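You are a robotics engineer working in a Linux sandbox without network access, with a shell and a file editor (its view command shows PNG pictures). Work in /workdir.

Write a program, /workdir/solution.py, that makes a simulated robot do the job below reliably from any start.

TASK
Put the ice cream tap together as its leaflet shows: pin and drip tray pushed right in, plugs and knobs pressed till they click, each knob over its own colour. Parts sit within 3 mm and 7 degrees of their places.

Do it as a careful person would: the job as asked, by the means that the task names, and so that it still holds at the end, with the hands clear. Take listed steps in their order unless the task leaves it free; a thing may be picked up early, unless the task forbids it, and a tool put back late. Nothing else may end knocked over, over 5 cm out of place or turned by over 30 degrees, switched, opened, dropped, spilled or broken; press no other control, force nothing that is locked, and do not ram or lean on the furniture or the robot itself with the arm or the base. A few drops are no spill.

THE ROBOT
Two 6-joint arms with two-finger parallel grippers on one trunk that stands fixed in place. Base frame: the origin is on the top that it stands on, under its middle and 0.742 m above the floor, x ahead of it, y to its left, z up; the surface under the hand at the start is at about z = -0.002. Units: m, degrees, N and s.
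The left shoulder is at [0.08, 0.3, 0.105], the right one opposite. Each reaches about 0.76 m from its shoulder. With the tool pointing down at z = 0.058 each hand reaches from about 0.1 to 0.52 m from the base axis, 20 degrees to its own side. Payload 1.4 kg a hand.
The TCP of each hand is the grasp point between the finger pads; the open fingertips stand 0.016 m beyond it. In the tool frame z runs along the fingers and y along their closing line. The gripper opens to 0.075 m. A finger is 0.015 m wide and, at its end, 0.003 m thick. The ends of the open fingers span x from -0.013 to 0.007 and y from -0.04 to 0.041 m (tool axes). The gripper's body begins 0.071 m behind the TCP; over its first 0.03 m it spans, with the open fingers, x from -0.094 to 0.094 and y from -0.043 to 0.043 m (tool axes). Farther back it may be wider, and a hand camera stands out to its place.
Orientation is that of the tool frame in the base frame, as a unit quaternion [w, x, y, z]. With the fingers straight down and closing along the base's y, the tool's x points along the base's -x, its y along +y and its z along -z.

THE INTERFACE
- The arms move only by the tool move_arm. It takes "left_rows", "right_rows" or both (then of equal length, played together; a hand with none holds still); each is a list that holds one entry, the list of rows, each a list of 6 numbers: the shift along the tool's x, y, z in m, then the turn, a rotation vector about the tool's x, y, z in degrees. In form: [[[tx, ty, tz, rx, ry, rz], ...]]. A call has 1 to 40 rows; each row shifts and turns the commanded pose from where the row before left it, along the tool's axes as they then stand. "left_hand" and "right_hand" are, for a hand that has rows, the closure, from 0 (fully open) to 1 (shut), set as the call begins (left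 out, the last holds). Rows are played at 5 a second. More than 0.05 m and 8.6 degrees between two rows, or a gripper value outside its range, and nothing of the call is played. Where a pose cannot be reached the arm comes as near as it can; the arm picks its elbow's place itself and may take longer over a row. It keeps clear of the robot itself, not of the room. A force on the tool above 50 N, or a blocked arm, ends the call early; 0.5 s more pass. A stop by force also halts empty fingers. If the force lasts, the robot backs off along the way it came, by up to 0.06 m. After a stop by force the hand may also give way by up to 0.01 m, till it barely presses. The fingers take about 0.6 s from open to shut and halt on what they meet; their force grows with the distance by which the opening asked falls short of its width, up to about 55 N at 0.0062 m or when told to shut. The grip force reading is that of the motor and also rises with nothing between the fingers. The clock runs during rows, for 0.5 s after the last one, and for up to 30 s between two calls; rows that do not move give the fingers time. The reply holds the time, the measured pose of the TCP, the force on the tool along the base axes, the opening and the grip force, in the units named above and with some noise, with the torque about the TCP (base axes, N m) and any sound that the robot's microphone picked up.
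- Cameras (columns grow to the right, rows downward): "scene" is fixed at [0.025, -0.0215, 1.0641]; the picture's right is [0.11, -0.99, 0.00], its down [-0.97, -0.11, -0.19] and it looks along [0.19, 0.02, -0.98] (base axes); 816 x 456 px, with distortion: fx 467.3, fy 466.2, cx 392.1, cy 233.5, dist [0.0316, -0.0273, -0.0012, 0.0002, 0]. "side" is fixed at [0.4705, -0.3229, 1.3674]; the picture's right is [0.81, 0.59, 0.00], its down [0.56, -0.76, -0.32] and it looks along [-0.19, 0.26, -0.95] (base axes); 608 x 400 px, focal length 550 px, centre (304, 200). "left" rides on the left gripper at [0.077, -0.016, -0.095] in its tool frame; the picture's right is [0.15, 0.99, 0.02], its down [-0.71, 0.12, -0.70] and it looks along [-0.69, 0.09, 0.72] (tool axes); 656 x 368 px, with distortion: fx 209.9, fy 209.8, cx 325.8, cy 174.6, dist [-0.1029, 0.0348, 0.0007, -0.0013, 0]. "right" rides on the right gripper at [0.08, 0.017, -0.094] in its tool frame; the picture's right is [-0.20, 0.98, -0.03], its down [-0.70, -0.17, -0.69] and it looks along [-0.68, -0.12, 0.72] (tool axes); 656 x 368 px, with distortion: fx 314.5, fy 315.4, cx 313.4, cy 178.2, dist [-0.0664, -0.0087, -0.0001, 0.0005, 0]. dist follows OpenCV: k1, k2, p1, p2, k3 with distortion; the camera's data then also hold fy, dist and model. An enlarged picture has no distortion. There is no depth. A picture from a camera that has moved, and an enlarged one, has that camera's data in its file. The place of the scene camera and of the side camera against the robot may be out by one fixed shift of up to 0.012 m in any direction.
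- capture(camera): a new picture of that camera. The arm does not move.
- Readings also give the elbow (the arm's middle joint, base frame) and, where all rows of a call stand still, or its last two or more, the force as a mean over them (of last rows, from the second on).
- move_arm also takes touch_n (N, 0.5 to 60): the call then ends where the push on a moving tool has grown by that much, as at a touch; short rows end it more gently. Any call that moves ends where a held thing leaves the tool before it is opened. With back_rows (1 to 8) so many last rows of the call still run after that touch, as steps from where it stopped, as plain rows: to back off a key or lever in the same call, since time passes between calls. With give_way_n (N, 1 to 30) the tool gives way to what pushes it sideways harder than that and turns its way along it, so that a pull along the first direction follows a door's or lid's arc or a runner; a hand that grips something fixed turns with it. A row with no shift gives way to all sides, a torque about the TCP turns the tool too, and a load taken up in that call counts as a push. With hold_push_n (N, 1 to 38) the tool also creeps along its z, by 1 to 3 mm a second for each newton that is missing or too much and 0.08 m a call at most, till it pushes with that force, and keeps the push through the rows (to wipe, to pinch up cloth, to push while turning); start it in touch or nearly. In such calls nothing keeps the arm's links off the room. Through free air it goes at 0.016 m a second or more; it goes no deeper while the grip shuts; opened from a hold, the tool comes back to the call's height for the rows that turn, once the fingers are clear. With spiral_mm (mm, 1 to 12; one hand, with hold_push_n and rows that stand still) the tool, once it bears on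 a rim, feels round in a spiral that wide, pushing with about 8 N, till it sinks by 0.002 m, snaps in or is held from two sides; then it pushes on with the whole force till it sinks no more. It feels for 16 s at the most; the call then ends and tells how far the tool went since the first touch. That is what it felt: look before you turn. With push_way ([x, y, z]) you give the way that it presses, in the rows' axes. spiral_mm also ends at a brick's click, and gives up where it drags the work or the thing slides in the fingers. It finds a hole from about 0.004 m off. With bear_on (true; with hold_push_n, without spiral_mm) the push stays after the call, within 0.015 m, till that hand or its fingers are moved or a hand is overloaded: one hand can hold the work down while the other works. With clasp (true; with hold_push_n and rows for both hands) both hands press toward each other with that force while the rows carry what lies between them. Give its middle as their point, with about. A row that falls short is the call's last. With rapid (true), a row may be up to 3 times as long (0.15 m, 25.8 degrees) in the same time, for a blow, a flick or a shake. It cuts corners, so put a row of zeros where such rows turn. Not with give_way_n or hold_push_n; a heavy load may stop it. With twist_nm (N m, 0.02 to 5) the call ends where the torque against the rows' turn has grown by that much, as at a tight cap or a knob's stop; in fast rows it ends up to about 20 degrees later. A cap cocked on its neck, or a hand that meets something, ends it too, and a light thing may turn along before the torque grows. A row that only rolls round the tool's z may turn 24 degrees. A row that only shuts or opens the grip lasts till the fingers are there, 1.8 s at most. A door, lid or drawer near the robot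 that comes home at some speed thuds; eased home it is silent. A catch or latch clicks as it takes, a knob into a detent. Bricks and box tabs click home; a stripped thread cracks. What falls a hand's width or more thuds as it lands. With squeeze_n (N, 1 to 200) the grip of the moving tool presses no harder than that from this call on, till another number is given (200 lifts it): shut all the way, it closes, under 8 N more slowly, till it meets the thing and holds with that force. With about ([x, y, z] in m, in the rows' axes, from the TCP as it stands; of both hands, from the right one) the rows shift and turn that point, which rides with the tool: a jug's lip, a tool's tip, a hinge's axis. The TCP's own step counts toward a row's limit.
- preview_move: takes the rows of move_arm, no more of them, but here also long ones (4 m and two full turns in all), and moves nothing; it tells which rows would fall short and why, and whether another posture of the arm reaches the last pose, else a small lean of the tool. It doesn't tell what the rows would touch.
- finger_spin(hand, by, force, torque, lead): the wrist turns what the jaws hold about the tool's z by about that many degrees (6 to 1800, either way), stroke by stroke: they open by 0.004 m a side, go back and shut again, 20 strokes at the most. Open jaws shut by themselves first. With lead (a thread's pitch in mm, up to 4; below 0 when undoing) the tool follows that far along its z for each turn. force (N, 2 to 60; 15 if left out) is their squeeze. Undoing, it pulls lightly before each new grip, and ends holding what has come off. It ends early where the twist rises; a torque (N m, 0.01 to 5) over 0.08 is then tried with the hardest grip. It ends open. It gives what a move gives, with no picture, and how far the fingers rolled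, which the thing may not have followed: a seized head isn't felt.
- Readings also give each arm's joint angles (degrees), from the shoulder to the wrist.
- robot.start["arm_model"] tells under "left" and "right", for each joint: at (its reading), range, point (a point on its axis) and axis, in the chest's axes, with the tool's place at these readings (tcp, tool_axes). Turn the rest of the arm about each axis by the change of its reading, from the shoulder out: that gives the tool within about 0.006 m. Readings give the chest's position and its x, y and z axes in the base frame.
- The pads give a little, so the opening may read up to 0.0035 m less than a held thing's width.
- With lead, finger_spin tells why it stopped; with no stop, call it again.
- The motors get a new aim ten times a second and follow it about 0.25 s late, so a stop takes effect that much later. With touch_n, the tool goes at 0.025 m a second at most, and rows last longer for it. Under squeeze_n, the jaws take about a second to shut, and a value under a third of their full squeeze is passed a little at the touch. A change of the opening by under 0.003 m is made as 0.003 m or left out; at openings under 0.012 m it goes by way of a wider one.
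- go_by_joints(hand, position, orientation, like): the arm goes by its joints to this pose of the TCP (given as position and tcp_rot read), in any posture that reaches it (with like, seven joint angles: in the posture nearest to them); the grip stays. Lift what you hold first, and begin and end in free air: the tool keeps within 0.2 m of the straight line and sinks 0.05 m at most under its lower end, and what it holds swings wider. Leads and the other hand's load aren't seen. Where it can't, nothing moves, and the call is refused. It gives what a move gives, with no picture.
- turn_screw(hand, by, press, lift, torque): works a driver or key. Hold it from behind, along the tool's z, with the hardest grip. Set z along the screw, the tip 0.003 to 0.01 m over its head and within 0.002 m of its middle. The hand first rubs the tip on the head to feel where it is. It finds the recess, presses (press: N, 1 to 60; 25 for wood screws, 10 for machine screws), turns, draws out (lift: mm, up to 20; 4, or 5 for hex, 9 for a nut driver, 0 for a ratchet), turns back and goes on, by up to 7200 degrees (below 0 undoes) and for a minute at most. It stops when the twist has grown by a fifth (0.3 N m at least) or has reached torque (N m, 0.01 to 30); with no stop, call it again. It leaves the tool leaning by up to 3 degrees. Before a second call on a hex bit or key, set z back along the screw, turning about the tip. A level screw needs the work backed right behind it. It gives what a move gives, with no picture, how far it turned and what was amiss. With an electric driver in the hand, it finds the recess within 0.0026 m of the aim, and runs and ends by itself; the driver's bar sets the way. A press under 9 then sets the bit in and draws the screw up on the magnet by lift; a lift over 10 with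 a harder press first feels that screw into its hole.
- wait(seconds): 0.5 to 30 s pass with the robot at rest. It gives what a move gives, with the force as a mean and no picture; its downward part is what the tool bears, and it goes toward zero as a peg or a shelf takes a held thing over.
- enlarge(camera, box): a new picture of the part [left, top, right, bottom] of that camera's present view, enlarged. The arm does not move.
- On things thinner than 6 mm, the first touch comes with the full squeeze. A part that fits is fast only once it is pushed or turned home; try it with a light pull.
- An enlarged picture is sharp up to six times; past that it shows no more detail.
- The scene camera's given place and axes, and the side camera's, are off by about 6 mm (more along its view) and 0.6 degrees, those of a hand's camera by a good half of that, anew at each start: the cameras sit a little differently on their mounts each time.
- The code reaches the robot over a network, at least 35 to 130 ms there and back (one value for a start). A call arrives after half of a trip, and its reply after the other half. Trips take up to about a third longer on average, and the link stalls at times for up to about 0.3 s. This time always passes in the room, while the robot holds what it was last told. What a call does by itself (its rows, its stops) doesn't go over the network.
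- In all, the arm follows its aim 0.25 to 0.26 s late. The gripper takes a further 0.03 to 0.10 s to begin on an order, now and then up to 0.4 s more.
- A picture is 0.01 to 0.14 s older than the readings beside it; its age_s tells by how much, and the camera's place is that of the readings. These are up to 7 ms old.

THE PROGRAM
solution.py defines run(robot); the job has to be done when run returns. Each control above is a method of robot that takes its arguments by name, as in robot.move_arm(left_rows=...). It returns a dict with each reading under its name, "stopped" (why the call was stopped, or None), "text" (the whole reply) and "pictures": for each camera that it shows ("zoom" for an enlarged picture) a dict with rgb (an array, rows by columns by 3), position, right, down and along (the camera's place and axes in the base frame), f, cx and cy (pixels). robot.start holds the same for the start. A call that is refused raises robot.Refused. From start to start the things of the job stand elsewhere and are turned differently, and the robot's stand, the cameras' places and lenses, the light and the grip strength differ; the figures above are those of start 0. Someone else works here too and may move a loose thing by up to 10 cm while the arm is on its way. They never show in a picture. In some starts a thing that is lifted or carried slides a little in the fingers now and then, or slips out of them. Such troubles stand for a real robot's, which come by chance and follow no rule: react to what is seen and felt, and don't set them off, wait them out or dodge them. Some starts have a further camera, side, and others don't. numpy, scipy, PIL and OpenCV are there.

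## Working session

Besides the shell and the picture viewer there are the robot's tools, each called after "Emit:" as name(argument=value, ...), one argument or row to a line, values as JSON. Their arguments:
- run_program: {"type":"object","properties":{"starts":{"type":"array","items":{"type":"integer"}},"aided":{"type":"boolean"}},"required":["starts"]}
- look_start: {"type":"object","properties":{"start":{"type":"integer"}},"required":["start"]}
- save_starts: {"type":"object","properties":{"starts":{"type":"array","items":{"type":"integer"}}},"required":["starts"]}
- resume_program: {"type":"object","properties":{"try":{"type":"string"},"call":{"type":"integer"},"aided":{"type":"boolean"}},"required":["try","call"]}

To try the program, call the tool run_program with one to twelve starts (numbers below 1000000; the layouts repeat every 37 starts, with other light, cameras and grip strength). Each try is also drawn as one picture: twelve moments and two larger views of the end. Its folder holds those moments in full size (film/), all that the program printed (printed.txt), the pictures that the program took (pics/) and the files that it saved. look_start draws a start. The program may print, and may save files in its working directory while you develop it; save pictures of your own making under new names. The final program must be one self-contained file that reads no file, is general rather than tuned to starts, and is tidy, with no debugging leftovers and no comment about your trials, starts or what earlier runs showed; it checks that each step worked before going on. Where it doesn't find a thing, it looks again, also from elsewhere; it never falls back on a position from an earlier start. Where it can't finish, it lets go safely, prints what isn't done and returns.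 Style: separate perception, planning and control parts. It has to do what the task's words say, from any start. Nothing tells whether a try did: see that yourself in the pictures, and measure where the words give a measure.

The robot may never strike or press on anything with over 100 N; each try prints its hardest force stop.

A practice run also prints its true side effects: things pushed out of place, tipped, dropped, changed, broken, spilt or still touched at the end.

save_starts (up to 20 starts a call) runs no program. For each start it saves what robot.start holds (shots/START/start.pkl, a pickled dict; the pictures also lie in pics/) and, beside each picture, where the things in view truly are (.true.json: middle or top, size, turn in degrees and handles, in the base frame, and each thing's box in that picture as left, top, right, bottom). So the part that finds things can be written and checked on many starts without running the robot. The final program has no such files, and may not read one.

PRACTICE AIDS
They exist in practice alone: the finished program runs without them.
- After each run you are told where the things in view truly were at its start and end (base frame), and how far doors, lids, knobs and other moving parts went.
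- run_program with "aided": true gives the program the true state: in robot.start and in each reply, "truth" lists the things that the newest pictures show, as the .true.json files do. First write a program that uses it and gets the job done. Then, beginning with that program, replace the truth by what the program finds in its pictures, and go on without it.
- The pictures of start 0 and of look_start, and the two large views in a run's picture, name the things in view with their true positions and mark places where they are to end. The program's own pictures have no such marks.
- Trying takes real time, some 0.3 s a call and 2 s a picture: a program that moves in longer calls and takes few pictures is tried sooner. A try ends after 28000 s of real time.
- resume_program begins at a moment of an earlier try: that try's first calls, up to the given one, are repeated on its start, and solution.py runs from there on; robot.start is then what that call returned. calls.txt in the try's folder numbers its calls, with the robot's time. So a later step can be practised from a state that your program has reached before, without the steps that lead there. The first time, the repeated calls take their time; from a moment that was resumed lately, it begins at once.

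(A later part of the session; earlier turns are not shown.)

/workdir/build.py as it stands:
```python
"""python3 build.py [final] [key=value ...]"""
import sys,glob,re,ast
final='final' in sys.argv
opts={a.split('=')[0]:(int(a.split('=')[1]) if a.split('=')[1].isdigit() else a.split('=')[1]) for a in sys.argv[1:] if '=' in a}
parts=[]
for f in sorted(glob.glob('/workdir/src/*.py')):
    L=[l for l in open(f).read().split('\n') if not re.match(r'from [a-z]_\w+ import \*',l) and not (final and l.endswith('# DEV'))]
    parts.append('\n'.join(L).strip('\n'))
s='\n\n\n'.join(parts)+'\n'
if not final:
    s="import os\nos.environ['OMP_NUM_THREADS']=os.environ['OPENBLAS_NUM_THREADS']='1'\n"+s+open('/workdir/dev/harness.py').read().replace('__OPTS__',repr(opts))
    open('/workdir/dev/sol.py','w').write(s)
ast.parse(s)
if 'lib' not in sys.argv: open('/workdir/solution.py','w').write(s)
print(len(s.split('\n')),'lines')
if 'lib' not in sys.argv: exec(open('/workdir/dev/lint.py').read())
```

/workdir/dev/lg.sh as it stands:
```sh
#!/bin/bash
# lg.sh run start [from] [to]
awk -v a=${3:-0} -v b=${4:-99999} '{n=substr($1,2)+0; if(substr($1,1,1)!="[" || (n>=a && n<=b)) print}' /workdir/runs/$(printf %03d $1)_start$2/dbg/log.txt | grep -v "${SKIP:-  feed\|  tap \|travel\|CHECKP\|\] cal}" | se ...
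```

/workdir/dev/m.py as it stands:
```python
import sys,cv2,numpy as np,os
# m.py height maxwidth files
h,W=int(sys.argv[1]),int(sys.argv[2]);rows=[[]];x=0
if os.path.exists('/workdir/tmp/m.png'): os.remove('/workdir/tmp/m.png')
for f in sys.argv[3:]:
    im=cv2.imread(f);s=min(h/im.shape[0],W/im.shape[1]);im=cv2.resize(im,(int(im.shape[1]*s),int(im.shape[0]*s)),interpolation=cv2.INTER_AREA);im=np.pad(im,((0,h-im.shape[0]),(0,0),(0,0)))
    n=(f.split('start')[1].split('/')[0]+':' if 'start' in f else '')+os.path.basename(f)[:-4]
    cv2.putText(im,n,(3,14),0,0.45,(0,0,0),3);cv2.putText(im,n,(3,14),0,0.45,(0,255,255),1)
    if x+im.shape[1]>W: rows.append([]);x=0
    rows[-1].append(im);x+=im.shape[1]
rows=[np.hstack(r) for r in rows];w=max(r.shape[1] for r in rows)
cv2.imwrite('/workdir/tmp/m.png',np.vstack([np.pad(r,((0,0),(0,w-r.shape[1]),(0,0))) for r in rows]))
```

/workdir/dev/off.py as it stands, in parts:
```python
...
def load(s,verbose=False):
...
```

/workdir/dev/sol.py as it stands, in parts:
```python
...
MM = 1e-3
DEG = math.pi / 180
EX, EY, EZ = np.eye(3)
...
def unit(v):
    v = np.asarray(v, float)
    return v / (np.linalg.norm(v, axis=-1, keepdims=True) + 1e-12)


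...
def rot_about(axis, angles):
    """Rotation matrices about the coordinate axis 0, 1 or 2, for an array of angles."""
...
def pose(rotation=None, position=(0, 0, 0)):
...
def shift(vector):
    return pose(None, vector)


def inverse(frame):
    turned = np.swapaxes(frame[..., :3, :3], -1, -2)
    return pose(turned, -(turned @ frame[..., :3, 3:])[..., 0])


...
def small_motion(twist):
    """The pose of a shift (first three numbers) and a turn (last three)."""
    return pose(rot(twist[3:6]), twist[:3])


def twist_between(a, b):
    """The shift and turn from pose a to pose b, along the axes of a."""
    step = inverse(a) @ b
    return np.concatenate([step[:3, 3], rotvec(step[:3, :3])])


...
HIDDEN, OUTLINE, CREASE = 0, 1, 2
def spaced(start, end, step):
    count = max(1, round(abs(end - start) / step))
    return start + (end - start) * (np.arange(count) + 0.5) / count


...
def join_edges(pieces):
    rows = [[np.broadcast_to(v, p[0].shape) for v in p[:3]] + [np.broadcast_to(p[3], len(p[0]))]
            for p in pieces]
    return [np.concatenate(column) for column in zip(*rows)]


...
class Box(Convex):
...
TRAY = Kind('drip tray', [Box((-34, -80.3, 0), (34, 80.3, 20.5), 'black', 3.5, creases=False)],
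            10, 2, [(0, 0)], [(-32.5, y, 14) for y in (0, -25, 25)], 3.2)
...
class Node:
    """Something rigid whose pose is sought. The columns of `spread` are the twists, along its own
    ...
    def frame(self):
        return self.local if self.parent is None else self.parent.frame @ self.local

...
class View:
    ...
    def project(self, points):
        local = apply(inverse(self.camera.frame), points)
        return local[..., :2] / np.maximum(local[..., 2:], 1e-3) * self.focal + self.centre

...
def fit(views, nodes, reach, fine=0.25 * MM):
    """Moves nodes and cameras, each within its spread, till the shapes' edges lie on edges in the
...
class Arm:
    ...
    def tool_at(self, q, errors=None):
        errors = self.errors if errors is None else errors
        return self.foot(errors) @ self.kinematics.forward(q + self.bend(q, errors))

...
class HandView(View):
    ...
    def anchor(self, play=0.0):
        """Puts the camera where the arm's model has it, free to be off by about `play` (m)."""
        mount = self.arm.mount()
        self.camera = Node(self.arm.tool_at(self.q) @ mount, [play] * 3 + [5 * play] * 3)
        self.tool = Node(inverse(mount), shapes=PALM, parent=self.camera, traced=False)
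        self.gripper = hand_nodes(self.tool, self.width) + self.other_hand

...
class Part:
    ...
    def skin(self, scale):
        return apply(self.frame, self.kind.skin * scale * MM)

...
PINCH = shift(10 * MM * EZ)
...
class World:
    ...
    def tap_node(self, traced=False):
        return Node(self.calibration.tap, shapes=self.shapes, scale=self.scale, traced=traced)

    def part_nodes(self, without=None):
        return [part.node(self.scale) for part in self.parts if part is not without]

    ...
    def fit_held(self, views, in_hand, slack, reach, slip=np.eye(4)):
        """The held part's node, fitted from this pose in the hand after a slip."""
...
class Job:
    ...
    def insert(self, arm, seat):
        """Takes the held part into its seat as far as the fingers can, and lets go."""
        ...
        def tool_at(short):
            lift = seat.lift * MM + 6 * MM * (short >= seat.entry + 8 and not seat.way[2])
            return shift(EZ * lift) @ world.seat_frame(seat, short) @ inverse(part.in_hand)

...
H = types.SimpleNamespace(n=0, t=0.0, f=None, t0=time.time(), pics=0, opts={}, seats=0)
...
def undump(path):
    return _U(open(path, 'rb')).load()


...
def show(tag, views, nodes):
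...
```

```bash
cd /workdir && dev/lg.sh 23 18 960 1160; dev/lg.sh 23 56 930 1110; python3 dev/m.py 430 1500 runs/023_start18/dbg/{0980,0987}_held.jpg runs/023_start56/dbg/{1026,1032}_held.jpg
```

```text
[962 1411s] recognise drip tray 0.76 1.0 [0.221 -0.037 0.004] (0.58, ([-1. , -0.2, 1.4, 0.1, 0.1, -0.3]))
[971 1422s] picked drip tray miss 0.6 width 2.1
[974 1425s] held 0.72 62 [0.8 -0.1 1.8 -0.1 -0.7 -0.2] [45. 57. 102. -21. -44. -29. -59.]
[980 1437s] held 0.64 165 [-2.5 0.1 2.3 0.3 9.9 0.2] [-13. -15. 210. 156. 35. -21. -38.]
[980 1437s] offset [61.628 14.293 8.21 ]
[987 1450s] held 0.56 148 [3. -0.5 1. -0.3 -0.9 -0.4] [126. 124. 137. 143. 136. 72. -24.]
[987 1450s] offset [66.184 6.303 0.753]
[989 1454s] settled 0.5
[991 1456s] settled 0.8
[993 1458s] settled 0.8
[995 1458s] held 0.58 147 [17.2 -0.1 -3.7 0.1 0.2 -0. ] [132. 140. 142. 155. 30. 121. -33.]
[995 1458s] offset [55.015 18.193 0.312]
[1003 1474s] held 0.59 171 [-16.9 0.1 3.2 -0.1 0.1 0.2] [134. 134. 176. 187. 186. 61. 87.]
[1003 1474s] offset [65.676 18.328 0.416]
[1004 1477s] SETBACK the drip tray keeps slipping in the fingers
[1010 1487s] held 0.74 73 [-2.8 0.2 -0.7 0.1 1.2 0.3] [19. 119. 117. 106. 17. -21. -70.]
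[1070 1608s] stock [('valve', 0.79), ('valve', 0.77), ('valve', 0.7), ('plug', 0.66), ('plug', 0.64), ('vanil', 0.61), ('berry', 0.62), ('cocoa', 0.71), ('pin', 0.54), ('
[1070 1608s] transfer drip tray [-43. 0. 8.] right 1.2 lean 40 None
[1073 1618s] recognise drip tray 0.8 1.0 [0.153 -0.14 0.004] (0.8, ([-1.9, -0.6, 0.8, -0.4, -0.2, 0. ]))
[1082 1629s] picked drip tray miss 1.3 width 2.1
[1085 1631s] held 0.81 133 [-0.4 -0.2 0.2 -0.1 -0. 0.1] [183. 201.]
[1091 1644s] held 0.69 184 [-0.4 -0.2 0.2 -0.1 0. 0.3] [270. 270.]
[1091 1644s] offset [65.807 6.598 0.701]
[1092 1646s] settled 1.5
[1094 1648s] settled 1.4
[1100 1654s] settled 1.5
[1102 1654s] held 0.66 182 [0.1 0.2 0.1 -0. 0.2 0. ] [251. 250.]
[1102 1654s] offset [54.716 1.122 0.526]
[1111 1661s] held 0.63 182 [-0.2 0.1 -0. 0. 0.1 -0. ] [223. 226.]
[1111 1661s] offset [41.204 2.114 0.154]
[1118 1668s] seated 0.59 203 [41.795 0.8 0.758]
[1125 1689s] seated 0.68 224 [42.436 1.169 0.346]
[1147 1712s] press 6.0 [-5.8 0.3 -0.3] [51.5 6.3 -1.4] [0.2 0. -0.3]
[1152 1715s] seated 0.75 122 [-0.981 0.229 0.464]
[1157 1734s] FINISH []
[1157 1734s] END real 2185 cpu 228 pics 243
[931 1427s] press 6.0 [1. -0.9 4.3] [1. -0.7 -7.2] [0.2 0. -0. ]
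[932 1428s] press 12.0 [3.7 -0.1 12.8] [-0.3 -0.7 -8.6] [0.3 0.5 -0. ]
[933 1430s] press 18.0 [1.8 0.8 17.9] [-1.2 -0.9 -10.1] [0.4 0.8 -0. ]
[934 1431s] !! move_arm {'heard': 'snap'}
[934 1431s] press 24.0 [5.2 0.5 24.1] [-2.1 -1.6 -14.4] [0.4 1.6 0. ]
[939 1436s] seated 0.69 87 [-0.204 1.126 0.064]
[939 1436s] transfer drip tray [-43. 0. 8.] right 0.6 lean 0 None
[943 1444s] recognise drip tray 0.84 1.0 [0.262 -0.347 0.01 ] (0.61, ([2.6, -0.4, 2.2, 0.2, 0.2, 179.9]))
[949 1453s] picked drip tray miss 1.2 width 2.0
[952 1456s] held 0.78 68 [0.2 0. -0.5 -0.2 -0.4 0.1] [112. 131.]
[955 1463s] !! move_arm {'stopped': 'stopped in row 4 (right hand): the held thing left the tool; the commanded pose is now the measured one', 'stopped in row 4 (right ha
[955 1463s] SETBACK the right arm was stopped: stopped in row 4 (right hand): the held thing left the tool; the commanded pose is now the measured one
[960 1474s] renewed True [0.16 -0.43 -0.53 0.36 0.02 0.23]
[970 1493s] renewed True [-0.21 -0.59 0.6 0.28 0.42 -0.32]
[1009 1584s] stock [('valve', 0.75), ('valve', 0.73), ('valve', 0.7), ('plug', 0.76), ('plug', 0.73), ('vanil', 0.6), ('berry', 0.63), ('cocoa', 0.81), ('pin', 0.62), ('l
[1013 1603s] recognise drip tray 0.44 1.0 [0.321 -0.368 0.01 ] None
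[1013 1603s] transfer drip tray [-43. 0. 8.] right 2.1 lean -10 None
[1016 1609s] recognise drip tray 0.75 1.0 [0.322 -0.365 0.007] (0.6, ([0.5, 2.2, -2.4, -0.2, -0.1, -180. ]))
[1023 1619s] picked drip tray miss 1.2 width 2.4
[1026 1622s] held 0.68 66 [6.1 -0.1 -3.5 0.4 -0.6 -0.3] [-51. -25. 99. 39. -111. -82. -88.]
[1032 1634s] held 0.56 116 [1.6 0. -1. 0.1 -1.3 0.1] [115. 117. 109. 12. 10. -56. -19.]
[1032 1634s] offset [65.104 9.201 1.337]
[1035 1640s] settled 0.8
[1036 1641s] settled 0.8
[1040 1645s] settled 0.0
[1042 1645s] held 0.49 116 [0.3 0.1 -0.1 0.1 -0.2 0.1] [75. 80. 79. 34. -154. -111. -68.]
[1042 1645s] offset [54.362 2.175 0.268]
[1054 1667s] held 0.47 115 [-0.1 0.2 -0.1 -0. 0.1 -0.1] [70. 73. 71. -143. -115. 36. 31.]
[1054 1667s] offset [53.94 2.548 1.257]
[1057 1670s] held 0.49 116 [-0.1 0.1 0.2 0. 0. -0.1] [82. 85. 85. -10. -91. -131. 29.]
[1057 1670s] offset [55.847 2.194 1.13 ]
[1058 1674s] settled 0.4
[1060 1674s] held 0.46 116 [0.1 -0. 0.1 -0. 0. -0. ] [65. 68. 68. -9. 30. -144. 29.]
[1060 1674s] offset [52.518 1.623 0.525]
[1072 1700s] held 0.46 116 [0.1 0.1 -0.1 0. -0.1 -0. ] [68. 72. 72. -122. 36. -124. 29.]
[1072 1700s] offset [54.087 2.374 1.182]
[1075 1704s] held 0.48 117 [-0. 0. 0.2 0. 0.1 -0. ] [77. 78. 78. -135. -107. 26. -70.]
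[1075 1704s] offset [56.578 1.843 1.31 ]
[1076 1707s] settled 0.4
[1078 1707s] held 0.46 116 [0.3 0. 0.1 -0. -0.1 0.1] [66. 70. 70. 32. -129. 29. -112.]
[1078 1707s] offset [53.817 1.635 0.099]
[1091 1734s] held 0.46 116 [-0.3 0.1 -0.1 0. 0. -0.1] [66. 68. 68. 50. -17. 10. 41.]
[1091 1734s] offset [54.7 1.837 1.362]
[1094 1738s] held 0.48 117 [-0. -0.1 0.2 0.1 -0. 0. ] [78. 81. 81. 9. -83. -137. -93.]
[1094 1738s] offset [56.95 1.594 1.362]
[1095 1741s] settled 0.2
[1097 1741s] held 0.47 117 [0.1 0. 0. 0. -0. -0. ] [73. 75. 76. -11. -141. -101. -143.]
[1097 1741s] offset [53.445 1.865 0.118]
[1109 1768s] held 0.49 115 [0. 0.2 -0.1 0. 0. -0. ] [79. 81. 81. -115. 34. -104. -64.]
[1109 1768s] offset [55.089 3.056 1.162]
```

View /workdir/tmp/m.png

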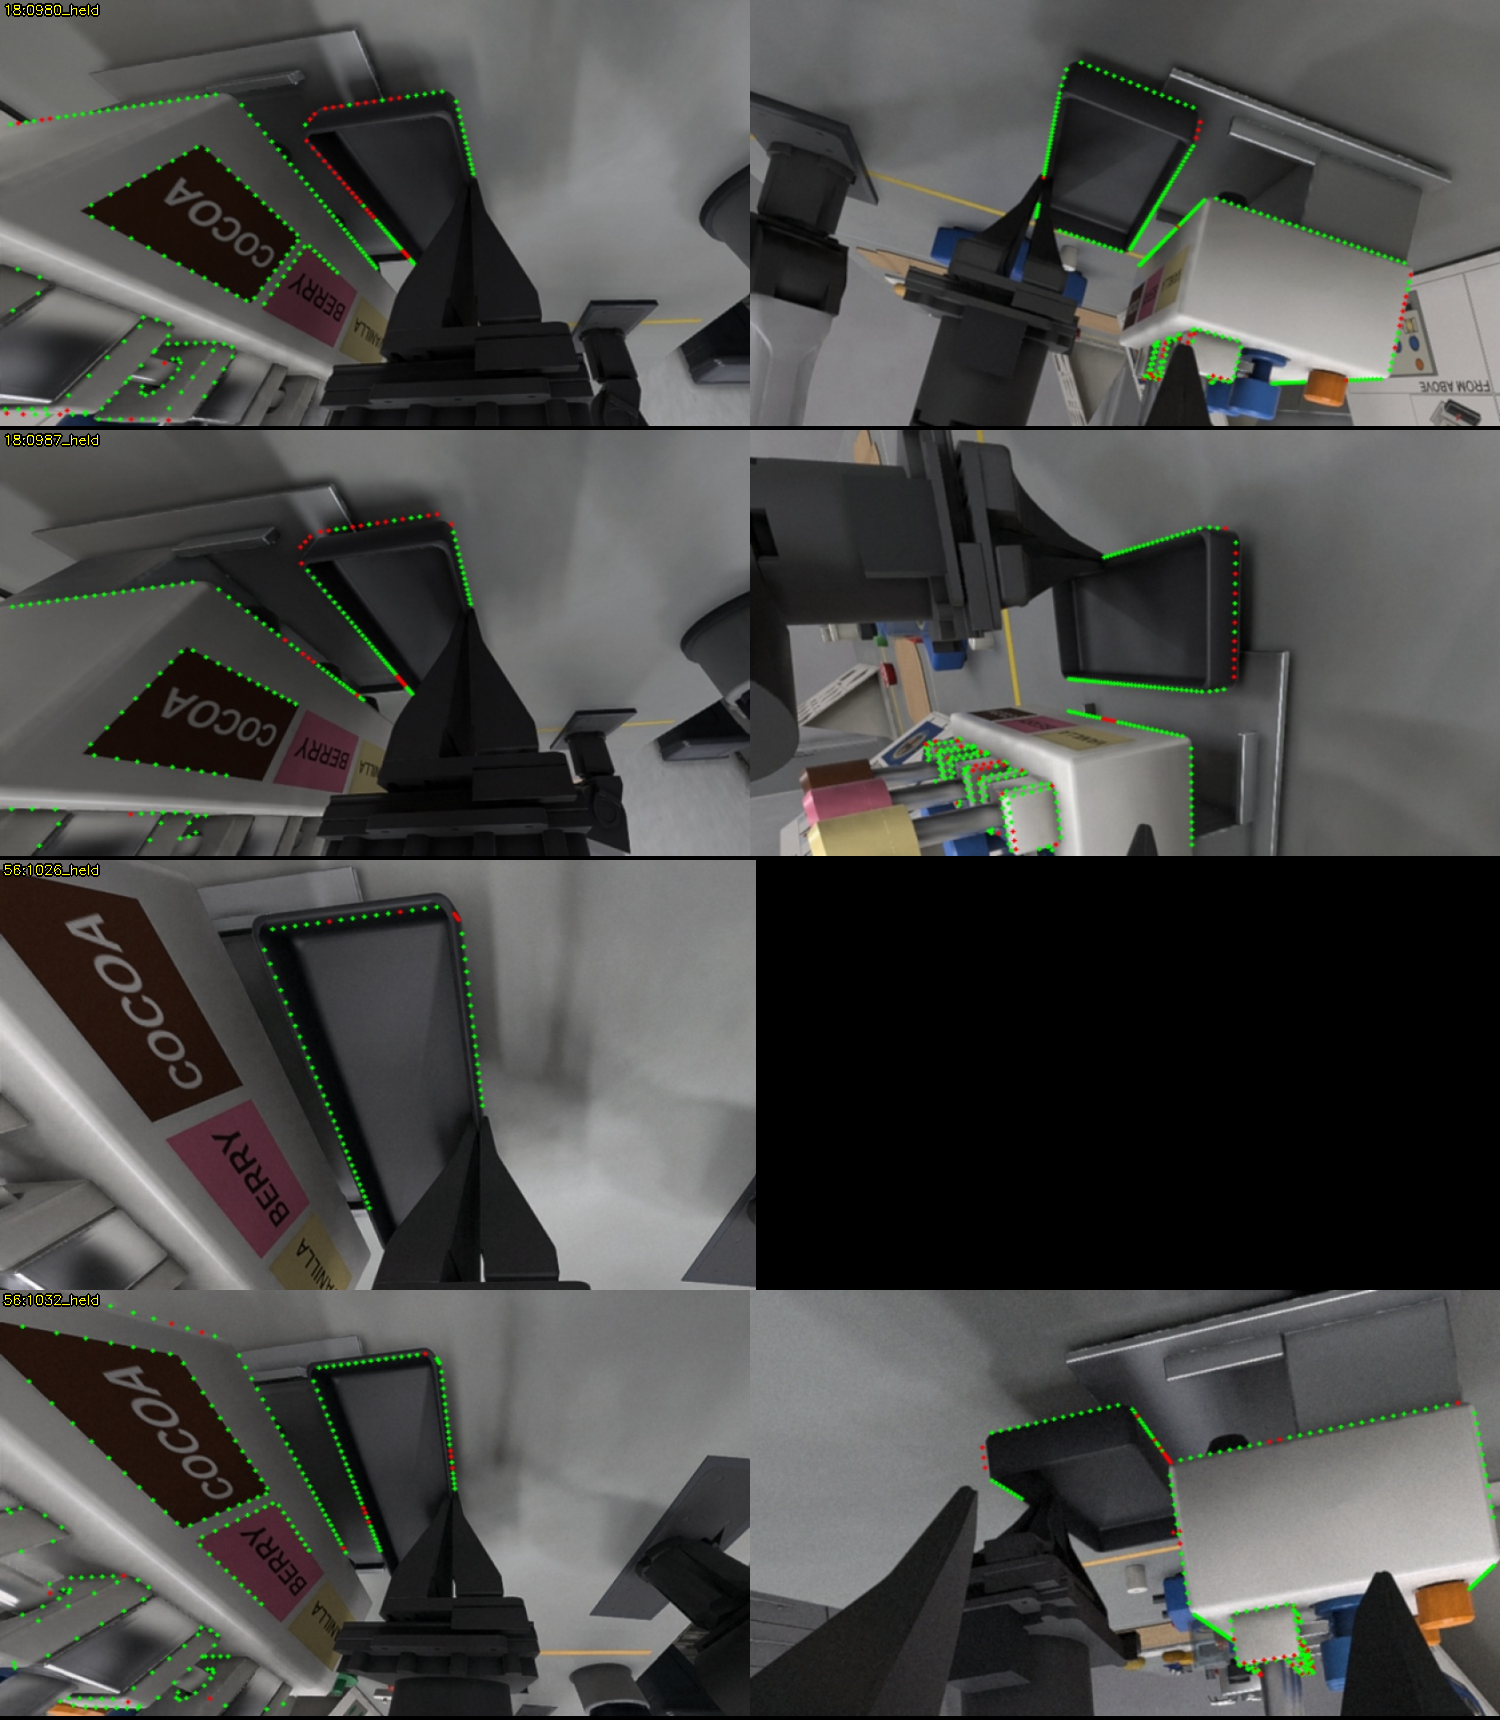

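```bash
cd /workdir && python3 build.py lib >/dev/null && cat > dev/t_tr2.py <<'EOF'
import sys,glob
sys.path.insert(0,'/workdir/dev')
from sol import *
import sol
cv2.setNumThreads(1)
class Basin(Shape):
    solid=False
    def __init__(s,half,z): s.half,s.z,s.colour=np.array(half,float),z,'shade'
    def edges(s,eye,step):
        P=[]
        for k in (0,1):
            for side in (-1,1):
                out=np.eye(3)[k]*side; al=np.eye(3)[1-k]
                c=out*s.half[k]+EZ*s.z
                ok=unit(eye-c)[2]>0.15 and (c-eye)@out>0.15*(eye-c)[2]
                P.append((c+spaced(4-s.half[1-k],s.half[1-k]-4,step)[:,None]*al,al,out,OUTLINE if ok else HIDDEN))
        return join_edges(P)
rng=np.random.default_rng(0)
for p in sys.argv[1:]:
    w,a,k=undump(p)
    views,slack=a; arm=views[0].arm; part=arm.held
    back=inverse(arm.tool_at(views[0].q))
    print(p, 'in hand', (inverse(PINCH)@part.in_hand)[:3].round(3).tolist())
    for name,shapes in (('plain',TRAY.shapes[:1]),('basin',TRAY.shapes[:1]+[Basin((30.8,77.1),20)])):
        res=[]
        for i in range(25):
            for view in views: view.anchor(0.5*MM*(len(views)>1))
            sp=np.array([4*MM,1*MM,4*MM,4*DEG,4*DEG,2*DEG])
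            grip=Node(PINCH@small_motion(np.r_[sp*rng.normal(size=6)*(i>0),0]),sp,parent=views[0].tool)
            held=Node(inverse(PINCH)@part.in_hand,None,shapes,w.scale,parent=grip); held.shaded=True
            fit(views,[held,w.tap_node(len(views)>1)]+w.part_nodes(part),4*MM)
            res.append((held.evidence,held.support,(twist_between(inverse(PINCH),inverse(PINCH)@back@held.frame@inverse(part.in_hand))/[MM,MM,MM,DEG,DEG,DEG]).round(1),held))
        res.sort(key=lambda r:-r[0])
        for r in res[:3]: print('  ',name,round(r[0]),round(r[1],2),r[2])
        H.opts['show']='tmp/tr_%s_%s.jpg'%(os.path.basename(p)[:4],name)
        show('x',views,[res[0][3],w.tap_node(len(views)>1)]+w.part_nodes(part))
EOF
(python3 dev/t_tr2.py runs/023_start56/dbg/{1026,1032}_watch_held.pkl > tmp/a.txt &  python3 dev/t_tr2.py runs/023_start18/dbg/{0980,0987}_watch_held.pkl > tmp/b.txt; wait); cat tmp/a.txt tmp/b.txt;  python3 dev/m.py 300 1500 tmp/tr_{1026,1032,0980,0987}_basin.jpg
```

```text
runs/023_start56/dbg/1026_watch_held.pkl in hand [[0.002, 0.982, 0.188, -0.007], [1.0, -0.002, -0.0, -0.033], [0.0, 0.188, -0.982, 0.02]]
   plain 110 0.71 [5.  1.8 2.  6.2 0.  1.2]
   plain 89 0.64 [ 3.3  1.8  1.1  5.9 -0.6  0.9]
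   plain 76 0.6 [-3.2  0.5 -1.9  3.1 -0.   0.6]
   basin 77 0.5 [ 6.1  1.5 -3.3  4.2 -1.1  0.2]
   basin 46 0.43 [ 4.8 -0.9  2.6  0.1  5.2  0.2]
   basin 45 0.43 [ 0.   2.4 -0.5  5.8 -1.2  0.4]
runs/023_start56/dbg/1032_watch_held.pkl in hand [[-0.007, -0.98, 0.198, -0.001], [-1.0, 0.008, 0.006, -0.033], [-0.007, -0.198, -0.98, 0.016]]
   plain 126 0.59 [ 4.1  0.2 -0.4 -0.5 -0.8 -0.3]
   plain 124 0.58 [ 4.1  0.1 -0.2 -0.4 -0.8 -0.3]
   plain 124 0.58 [ 4.2  0.1  0.2 -0.2 -1.  -0.4]
   basin 183 0.6 [ 3.4  0.1 -1.8 -0.   0.3  0. ]
   basin 164 0.57 [ 1.2 -0.1 -2.4  0.1 -0.4  0.1]
   basin 135 0.53 [ 4.4 -0.1 -1.7 -0.3  0.6  0.3]
runs/023_start18/dbg/0980_watch_held.pkl in hand [[-0.002, -1.0, 0.011, -0.024], [-1.0, 0.002, -0.001, -0.032], [0.001, -0.011, -1.0, 0.016]]
   plain 165 0.57 [0.7 0.3 2.4 1.  9.1 0.1]
   plain 114 0.49 [-7.4  0.   3.9  0.5  7.  -0.3]
   plain 101 0.47 [-2.9 -0.5  4.7  0.4  6.8 -0.4]
   basin 274 0.6 [ 3.5 -0.3  1.6 -0.1  8.7 -0. ]
   basin 79 0.4 [ 1.   0.6 -3.6 -1.8 -1.9 -2.9]
   basin 77 0.4 [-2.3 -1.1  7.1  0.1  0.1 -2.2]
runs/023_start18/dbg/0987_watch_held.pkl in hand [[0.001, -0.987, -0.162, -0.022], [-1.0, -0.002, 0.003, -0.032], [-0.004, 0.162, -0.987, 0.022]]
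   plain 206 0.66 [ 2.7 -1.5 -2.  -3.5 -0.5  0.2]
   plain 191 0.63 [-0.8 -1.8 -2.5 -4.5 -0.5  0.4]
   plain 189 0.64 [ 3.  -1.2 -1.  -2.4 -0.7 -0.1]
   basin 271 0.61 [-0.3 -1.  -1.9 -2.2 -0.   0.1]
   basin 260 0.59 [ 3.  -0.8 -1.8 -1.5 -0.  -0.1]
   basin 239 0.56 [-0.5 -1.6 -2.7 -4.1 -0.4  0.4]
```

View /workdir/tmp/m.png

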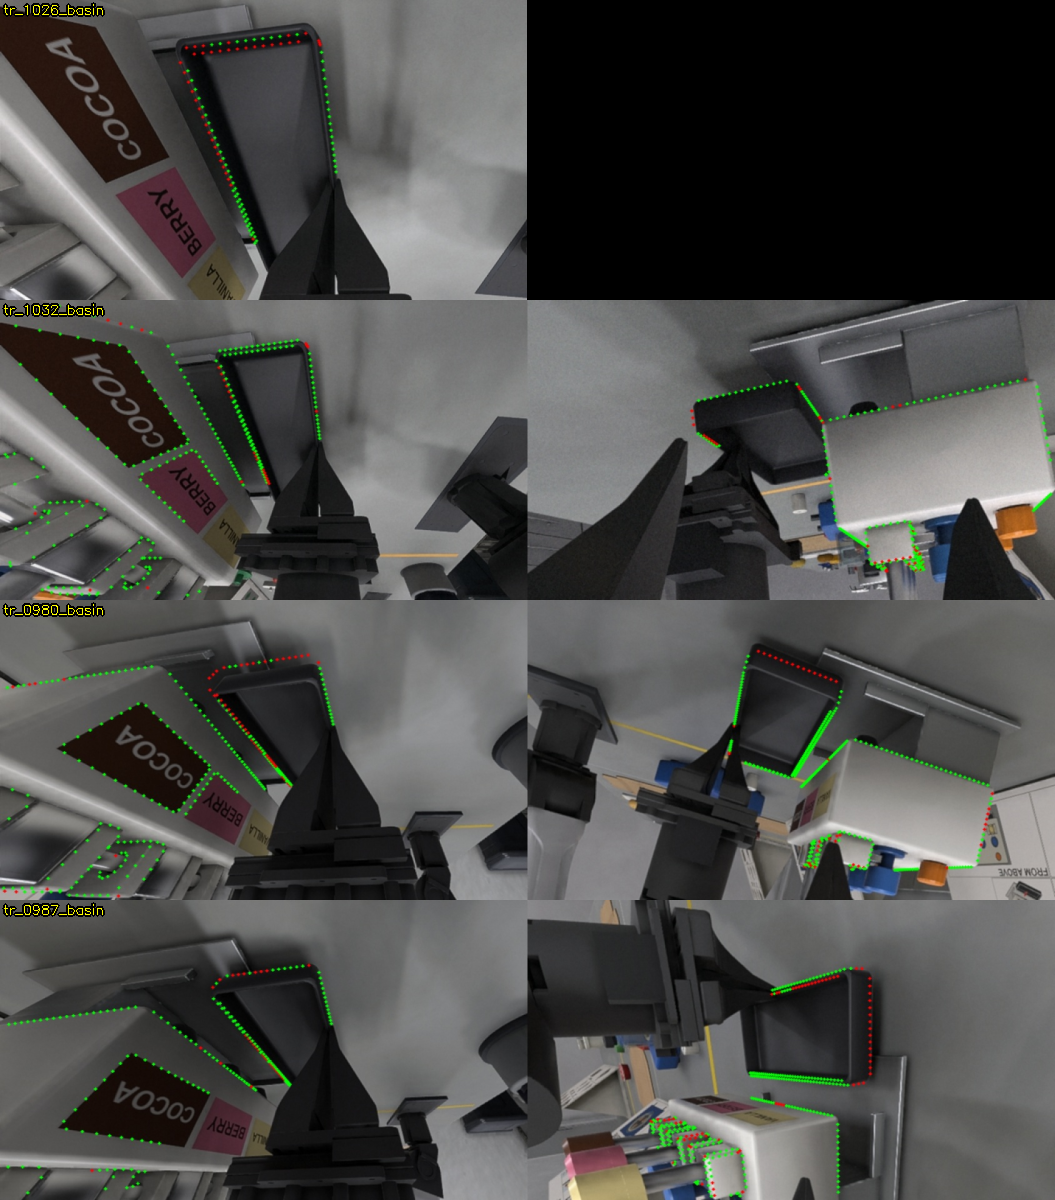

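```bash
cd /workdir && cat > dev/t_tr3.py <<'EOF'
import sys,glob
sys.path.insert(0,'/workdir/dev')
from sol import *
import sol
cv2.setNumThreads(1)
rng=np.random.default_rng(0)
for d in sorted(glob.glob('runs/023_start*'))[int(sys.argv[1])::2]:
  n=0
  for p in sorted(glob.glob(d+'/dbg/*_watch_held.pkl'))[::-1][:12]:
    w,a,k=undump(p)
    views,slack=a; arm=views[0].arm; part=arm.held
    if part.kind is not TRAY or len(views)<2 or slack<1: continue
    back=inverse(arm.tool_at(views[0].q))
    res=[]
    for i in range(16):
        for view in views: view.anchor(0.5*MM*(len(views)>1))
        sp=np.array([2*MM,.3*MM,2*MM,.8*DEG,2*DEG,.8*DEG])
        grip=Node(PINCH@small_motion(np.r_[sp*rng.normal(size=6)*(i>0),0]),sp*[1,3,1,1,1,1],parent=views[0].tool)
        s=1+0.025*rng.normal()*(i>0)
        loc=inverse(PINCH)@part.in_hand; loc[:3,3]*=s
        held=Node(loc,None,TRAY.shapes,w.scale*s,0.02,parent=grip); held.shaded=True
        fit(views,[held,w.tap_node(len(views)>1)]+w.part_nodes(part),4*MM)
        res.append((held.evidence,held.support,(twist_between(inverse(PINCH),inverse(PINCH)@back@held.frame@inverse(part.in_hand))/[MM,MM,MM,DEG,DEG,DEG]).round(1),held))
    r0=res[0]
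    res.sort(key=lambda r:-r[0])
    print(p[9:-15],'scale %.3f first %.0f'%(w.scale,r0[0]),*['| %.0f %.2f s %.3f'%(r[0],r[1],r[3].scale) for r in res[:3]],res[0][2],flush=True)
    break
EOF
(python3 dev/t_tr3.py 0 > tmp/a.txt &  python3 dev/t_tr3.py 1 > tmp/b.txt; wait); cat tmp/a.txt tmp/b.txt; ls shots | tr '\n' ' '; python3 - <<'EOF'
import json,glob
for s in sorted(glob.glob('/workdir/shots/*'),key=lambda s:int(s.split('/')[-1])):
    out={}
    for f in glob.glob(s+'/pics/*.true.json'):
        d=json.load(open(f))
        d=d if isinstance(d,list) else d.get('things',d)
        for t in d:
            out[t['name']]=t.get('size')
    print(s[15:],{k:v for k,v in out.items() if 'tray' in k or 'pin' in k or 'tap' in k})
EOF
```

```text
start15/dbg/0914 scale 1.021 first 226 | 233 0.78 s 1.015 | 226 0.76 s 1.018 | 221 0.76 s 1.016 [ 2.  -0.5 -0.   0.2  0.   0.2]
start17/dbg/0982 scale 0.922 first 235 | 235 0.67 s 0.921 | 234 0.67 s 0.921 | 234 0.66 s 0.921 [-1.  -0.3  0.4  0.  -0.8 -0.2]
start3/dbg/1115 scale 1.003 first 194 | 228 0.69 s 0.981 | 222 0.68 s 0.988 | 211 0.66 s 0.991 [ 0.7  0.6  1.4  0.8 -0.3 -0. ]
start38/dbg/0978 scale 1.002 first 142 | 174 0.62 s 1.008 | 155 0.58 s 1.004 | 148 0.57 s 0.998 [ 1.9  0.4  2.4 -0.8 -2.2  0.7]
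start46/dbg/0989 scale 1.002 first 150 | 160 0.55 s 1.010 | 158 0.55 s 1.012 | 155 0.54 s 1.012 [-1.1 -0.   1.8 -0.   0.3  0.3]
start51/dbg/1192 scale 0.963 first 198 | 213 0.67 s 0.964 | 198 0.67 s 0.965 | 197 0.67 s 0.968 [-2.3 -0.3  1.4 -0.1 -2.1 -0.6]
start16/dbg/0884 scale 0.929 first 197 | 200 0.63 s 0.918 | 197 0.63 s 0.926 | 195 0.62 s 0.928 [-0.6  0.6  1.9  1.1 -0.6  0. ]
start18/dbg/1091 scale 0.992 first 269 | 269 0.68 s 0.991 | 267 0.68 s 0.991 | 260 0.67 s 0.998 [-0.5 -0.2  0.4 -0.1 -0.   0.3]
start37/dbg/0842 scale 0.982 first 195 | 204 0.65 s 0.985 | 195 0.64 s 0.983 | 193 0.63 s 0.985 [-1.5 -0.1  0.8  0.2 -0.6 -0.2]
start43/dbg/1272 scale 0.976 first 175 | 221 0.64 s 0.979 | 216 0.63 s 0.977 | 215 0.63 s 0.978 [-0.8  0.1 -2.7  0.2  0.   0.4]
start47/dbg/0953 scale 1.044 first 167 | 178 0.71 s 1.039 | 167 0.68 s 1.038 | 153 0.64 s 1.041 [ 2.9  0.  -0.3  0.2 -0.4 -0.1]
0 1 10 11 12 13 14 15 16 17 18 19 2 3 4 5 6 7 8 9 0 {'pivot pin': [0.171, 0.018, 0.018], 'drip tray': [0.158, 0.067, 0.02], 'spindle nut': [0.029, 0.029, 0.021]}
1 {'pivot pin': [0.174, 0.019, 0.019], 'drip tray': [0.16, 0.068, 0.02]}
2 {'pivot pin': [0.173, 0.018, 0.018], 'drip tray': [0.159, 0.068, 0.02], 'spindle nut': [0.026, 0.026, 0.019]}
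3 {'pivot pin': [0.175, 0.019, 0.019], 'drip tray': [0.161, 0.068, 0.02], 'spindle nut': [0.027, 0.027, 0.019]}
4 {'pivot pin': [0.169, 0.018, 0.018], 'drip tray': [0.155, 0.066, 0.019]}
5 {'pivot pin': [0.165, 0.018, 0.018], 'drip tray': [0.152, 0.065, 0.019]}
6 {'pivot pin': [0.17, 0.018, 0.018], 'drip tray': [0.156, 0.066, 0.02], 'spindle nut': [0.029, 0.029, 0.021]}
7 {'pivot pin': [0.187, 0.02, 0.02], 'drip tray': [0.173, 0.073, 0.022]}
8 {'pivot pin': [0.171, 0.018, 0.018], 'drip tray': [0.157, 0.067, 0.02]}
9 {'pivot pin': [0.174, 0.019, 0.019], 'drip tray': [0.161, 0.068, 0.02]}
10 {'pivot pin': [0.182, 0.019, 0.019], 'drip tray': [0.167, 0.071, 0.021], 'spindle nut': [0.027, 0.027, 0.019]}
11 {'pivot pin': [0.166, 0.018, 0.018], 'drip tray': [0.153, 0.065, 0.019], 'spindle nut': [0.027, 0.027, 0.019]}
12 {'pivot pin': [0.177, 0.019, 0.019], 'drip tray': [0.163, 0.069, 0.02]}
13 {'pivot pin': [0.171, 0.018, 0.018], 'drip tray': [0.157, 0.067, 0.02], 'spindle nut': [0.029, 0.029, 0.021]}
14 {'pivot pin': [0.168, 0.018, 0.018], 'drip tray': [0.154, 0.066, 0.019]}
15 {'pivot pin': [0.177, 0.019, 0.019], 'drip tray': [0.163, 0.069, 0.02], 'spindle nut': [0.03, 0.03, 0.022]}
16 {'pivot pin': [0.162, 0.017, 0.017], 'drip tray': [0.149, 0.063, 0.019], 'spindle nut': [0.027, 0.027, 0.019]}
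17 {'pivot pin': [0.16, 0.017, 0.017], 'drip tray': [0.148, 0.063, 0.018], 'ice cream tap': [0.185, 0.143, 0.125]}
18 {'pivot pin': [0.172, 0.018, 0.018], 'drip tray': [0.159, 0.067, 0.02], 'spindle nut': [0.027, 0.027, 0.02]}
19 {'pivot pin': [0.177, 0.019, 0.019], 'drip tray': [0.163, 0.069, 0.02], 'ice cream tap': [0.204, 0.158, 0.138]}
```

```bash
cd /workdir && cat > dev/t_tr4.py <<'EOF'
import sys,glob
sys.path.insert(0,'/workdir/dev')
from sol import *
import sol
cv2.setNumThreads(1)
p=sys.argv[1]
w,a,k=undump(p)
views,slack=a; arm=views[0].arm; part=arm.held
views=views[:1]
back=inverse(arm.tool_at(views[0].q))
res=[]
for x in range(-15,16,5):
  for z in range(-15,11,5):
    for t in (-5,0,5):
        n=w.fit_held(views,part.in_hand,1,4*MM,pose(rot_about(1,t*DEG),np.array([x,0,z])*MM))
        res.append((n.evidence,n.support,(twist_between(inverse(PINCH),inverse(PINCH)@back@n.frame@inverse(part.in_hand))/[MM,MM,MM,DEG,DEG,DEG]).round(1),n))
res.sort(key=lambda r:-r[0])
print(p,w.scale)
for r in res[:6]: print(round(r[0]),round(r[1],2),r[2])
H.opts['show']='tmp/tr_%s.jpg'%(os.path.basename(p)[:4])
show('x',views,[res[0][3],w.tap_node(len(views)>1)]+w.part_nodes(part))
EOF
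(python3 dev/t_tr4.py runs/023_start56/dbg/1026_watch_held.pkl > tmp/a.txt &  python3 dev/t_tr4.py runs/023_start18/dbg/0987_watch_held.pkl > tmp/b.txt; wait); cat tmp/a.txt tmp/b.txt;  python3 dev/m.py 420 1500 tmp/tr_{1026,0987}.jpg runs/023_start56/dbg/{0952_held,1016_rec}.jpg
```

```text
runs/023_start56/dbg/1026_watch_held.pkl 1.02040640739122
132 0.78 [ 9.7 -0.  -2.   0.9 -0.5 -0.1]
106 0.69 [ 9.8 -0.1 -3.4 -0.  -0.5 -0.3]
89 0.64 [ 6.1 -0.1 -4.   0.  -0.5 -0.3]
75 0.57 [15.3 -0.1 -1.3  0.6 -0.6 -0.3]
72 0.59 [ 0.3 -0.1 -4.9  0.2 -0.7 -0.4]
71 0.59 [-4.7 -0.  -5.5  0.4 -0.6 -0.4]
runs/023_start18/dbg/0987_watch_held.pkl 0.9919930178586019
90 0.64 [-0.7 -0.   3.   0.6  0.  -0.3]
83 0.62 [-0.4 -0.1  1.5 -0.4 -0.3 -0.3]
71 0.56 [ 5.1 -0.1  0.9 -0.3 -0.7 -0.5]
70 0.55 [10.9 -0.1  0.3 -0.  -0.6 -0.4]
68 0.56 [ 5.  -0.1  0.9 -0.2 -0.2 -0.3]
68 0.55 [10.7 -0.1  0.2 -0.  -0.1 -0.2]
```

View /workdir/tmp/m.png

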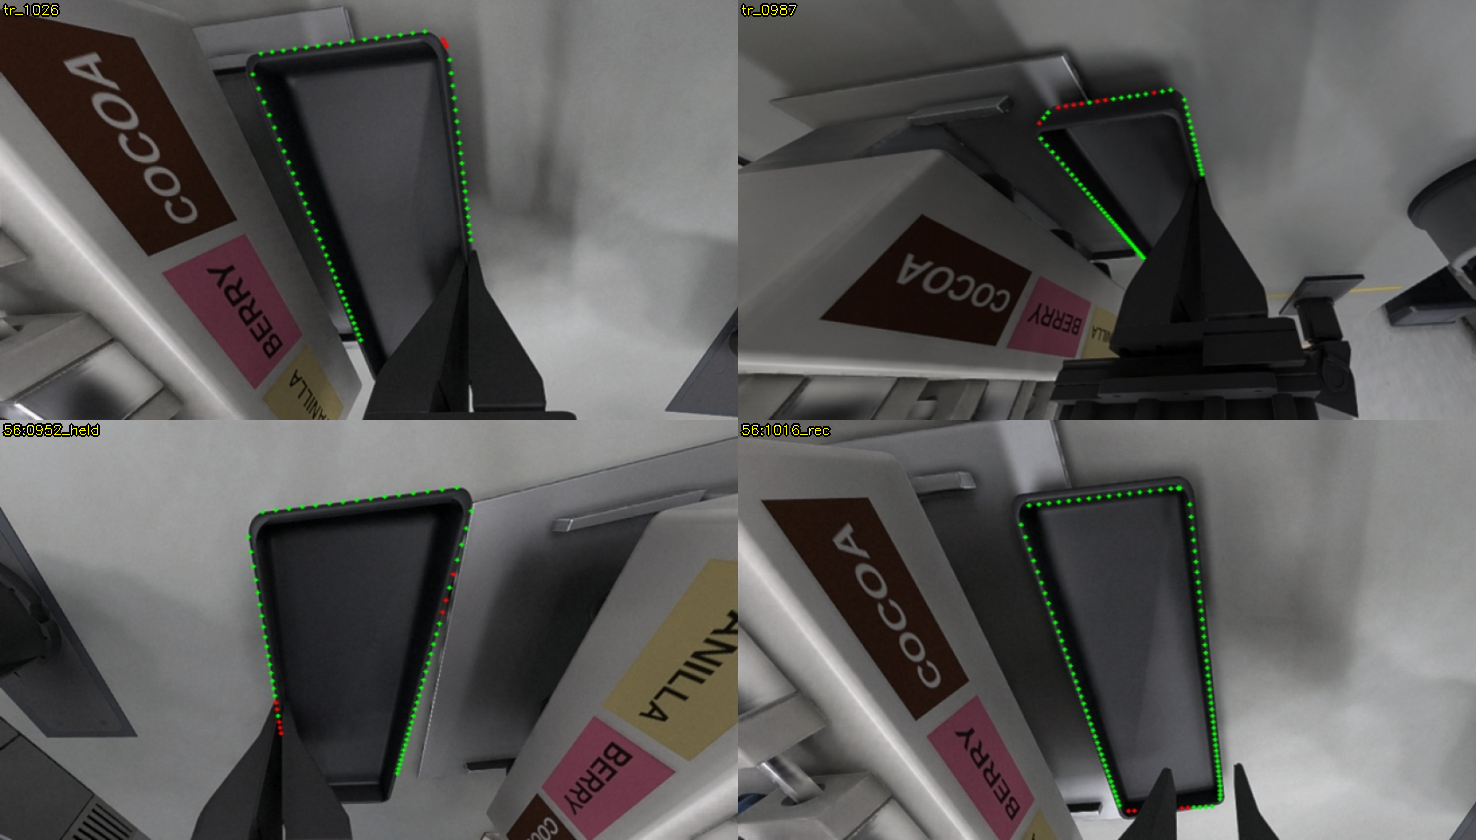

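```bash
cd /workdir && cat > dev/t_tr5.py <<'EOF'
import sys,glob
sys.path.insert(0,'/workdir/dev')
from sol import *
import sol
cv2.setNumThreads(1)
class Rim(Shape):
    solid=False
    def __init__(s,half,z): s.half,s.z,s.colour=np.array(half,float),z,'shade'
    def edges(s,eye,step):
        P=[]
        for k in (0,1):
            for side in (-1,1):
                out=np.eye(3)[k]*side; al=np.eye(3)[1-k]
                c=out*s.half[k]+EZ*s.z
                ok=unit(eye-c)[2]>0.3 and (c-eye)@out>0.1*(eye-c)[2]
                P.append((c+spaced(4-s.half[1-k],s.half[1-k]-4,step)[:,None]*al,al,out,OUTLINE if ok else HIDDEN))
        return join_edges(P)
cases=[]
for d in sorted(glob.glob('runs/02[23]_start*')):
  if d.endswith('56'): continue
  n=0
  for p in sorted(glob.glob(d+'/dbg/*_watch_held.pkl'))[::-1][:2]:
    w,a,k=undump(p)
    views,slack=a; arm=views[0].arm; part=arm.held
    if part.kind is TRAY and len(views)==2 and n==1: cases.append((w,views,part))
    n+=1
print(len(cases))
def ev(r,h,inset,z):
    tot=[]
    for w,views,part in cases:
        TRAY.shapes=[Box((-34,-80.3,0),(34,80.3,h),'black',r,creases=False)]+[Rim((34-inset,80.3-inset),z)]*(inset>0)
        n=max([w.fit_held(views,part.in_hand,1,3*MM,shift(EZ*dz*MM)) for dz in (0,2)],key=lambda n:n.evidence)
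        tot.append((n.evidence,n.support,*twist_between(inverse(PINCH),inverse(PINCH)@inverse(views[0].arm.tool_at(views[0].q))@n.frame@inverse(part.in_hand))/[MM,MM,MM,DEG,DEG,DEG]))
    print((r,h,inset,z),np.mean(tot,0).round(2),flush=True)
for a in eval(sys.argv[1]): ev(*a)
EOF
(python3 dev/t_tr5.py "[(3.5,20.5,0,0),(2,20.2,0,0),(1,20.2,0,0),(.3,20.2,0,0),(3.5,20.5,3,20),(2,20.2,3,20)]" > tmp/a.txt &  python3 dev/t_tr5.py "[(1,20.2,3,20),(1,20.2,2.5,20),(1,20.2,3,19),(1,20.2,2,20),(.3,20.2,3,20),(1,20.2,3.5,20)]" > tmp/b.txt; wait); cat tmp/a.txt tmp/b.txt
```

```text
21
(3.5, 20.5, 0, 0) [184.86   0.64  -0.06   0.01   0.22   0.06   0.    -0.02]
(2, 20.2, 0, 0) [171.04   0.6   -0.24  -0.05   0.46  -0.04  -0.07  -0.01]
(1, 20.2, 0, 0) [144.98   0.55  -0.34  -0.04   0.89  -0.02   0.21  -0.06]
(0.3, 20.2, 0, 0) [128.46   0.52  -0.28  -0.01   1.46   0.07   0.27  -0.07]
(3.5, 20.5, 3, 20) [205.12   0.58  -0.19   0.03  -0.17   0.09   0.33   0.01]
(2, 20.2, 3, 20) [184.33   0.54  -0.35  -0.03   0.05  -0.04   0.4   -0.  ]
21
(1, 20.2, 3, 20) [146.63   0.49  -0.42  -0.05   0.63  -0.04   0.37  -0.05]
(1, 20.2, 2.5, 20) [160.55   0.51  -0.3    0.     0.7   -0.02   0.39  -0.07]
(1, 20.2, 3, 19) [143.61   0.55  -0.39  -0.04   0.84  -0.02   0.27  -0.04]
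(1, 20.2, 2, 20) [147.8    0.49  -0.15  -0.04   0.62   0.03   0.06  -0.03]
(0.3, 20.2, 3, 20) [129.56   0.47  -0.25  -0.03   0.57  -0.05   0.57  -0.05]
(1, 20.2, 3.5, 20) [122.67   0.46  -0.32  -0.05   0.76   0.02   0.39  -0.04]
```

```bash
cd /workdir && cat > dev/t_crop.py <<'EOF'
import sys,glob
sys.path.insert(0,'/workdir/dev')
from sol import *
ims=[]
for p,i in (('runs/023_start18/dbg/0987_watch_held.pkl',1),('runs/023_start18/dbg/0980_watch_held.pkl',0),('runs/023_start56/dbg/1026_watch_held.pkl',0),('runs/023_start56/dbg/1032_watch_held.pkl',1)):
    w,a,k=undump(p); v=a[0][i]; part=a[0][0].arm.held
    px=v.project(part.skin(w.scale)); lo=np.maximum(px.min(0)-25,0).astype(int); hi=(px.max(0)+25).astype(int)
    im=v.rgb[lo[1]:hi[1],lo[0]:hi[0],::-1]
    if i==0: im=im[:im.shape[0]//2]
    im=(np.clip(im/150,0,1)**0.7*255).astype(np.uint8)
    f=min(700/im.shape[1],440/im.shape[0]); im=cv2.resize(im,None,fx=f,fy=f,interpolation=cv2.INTER_CUBIC)
    o=np.zeros((440,700,3),np.uint8); o[:im.shape[0],:im.shape[1]]=im[:440,:700]; ims.append(o)
cv2.imwrite('tmp/m.png',np.vstack([np.hstack(ims[:2]),np.hstack(ims[2:])]))
EOF
python3 dev/t_crop.py
```

```text
(no output)
```

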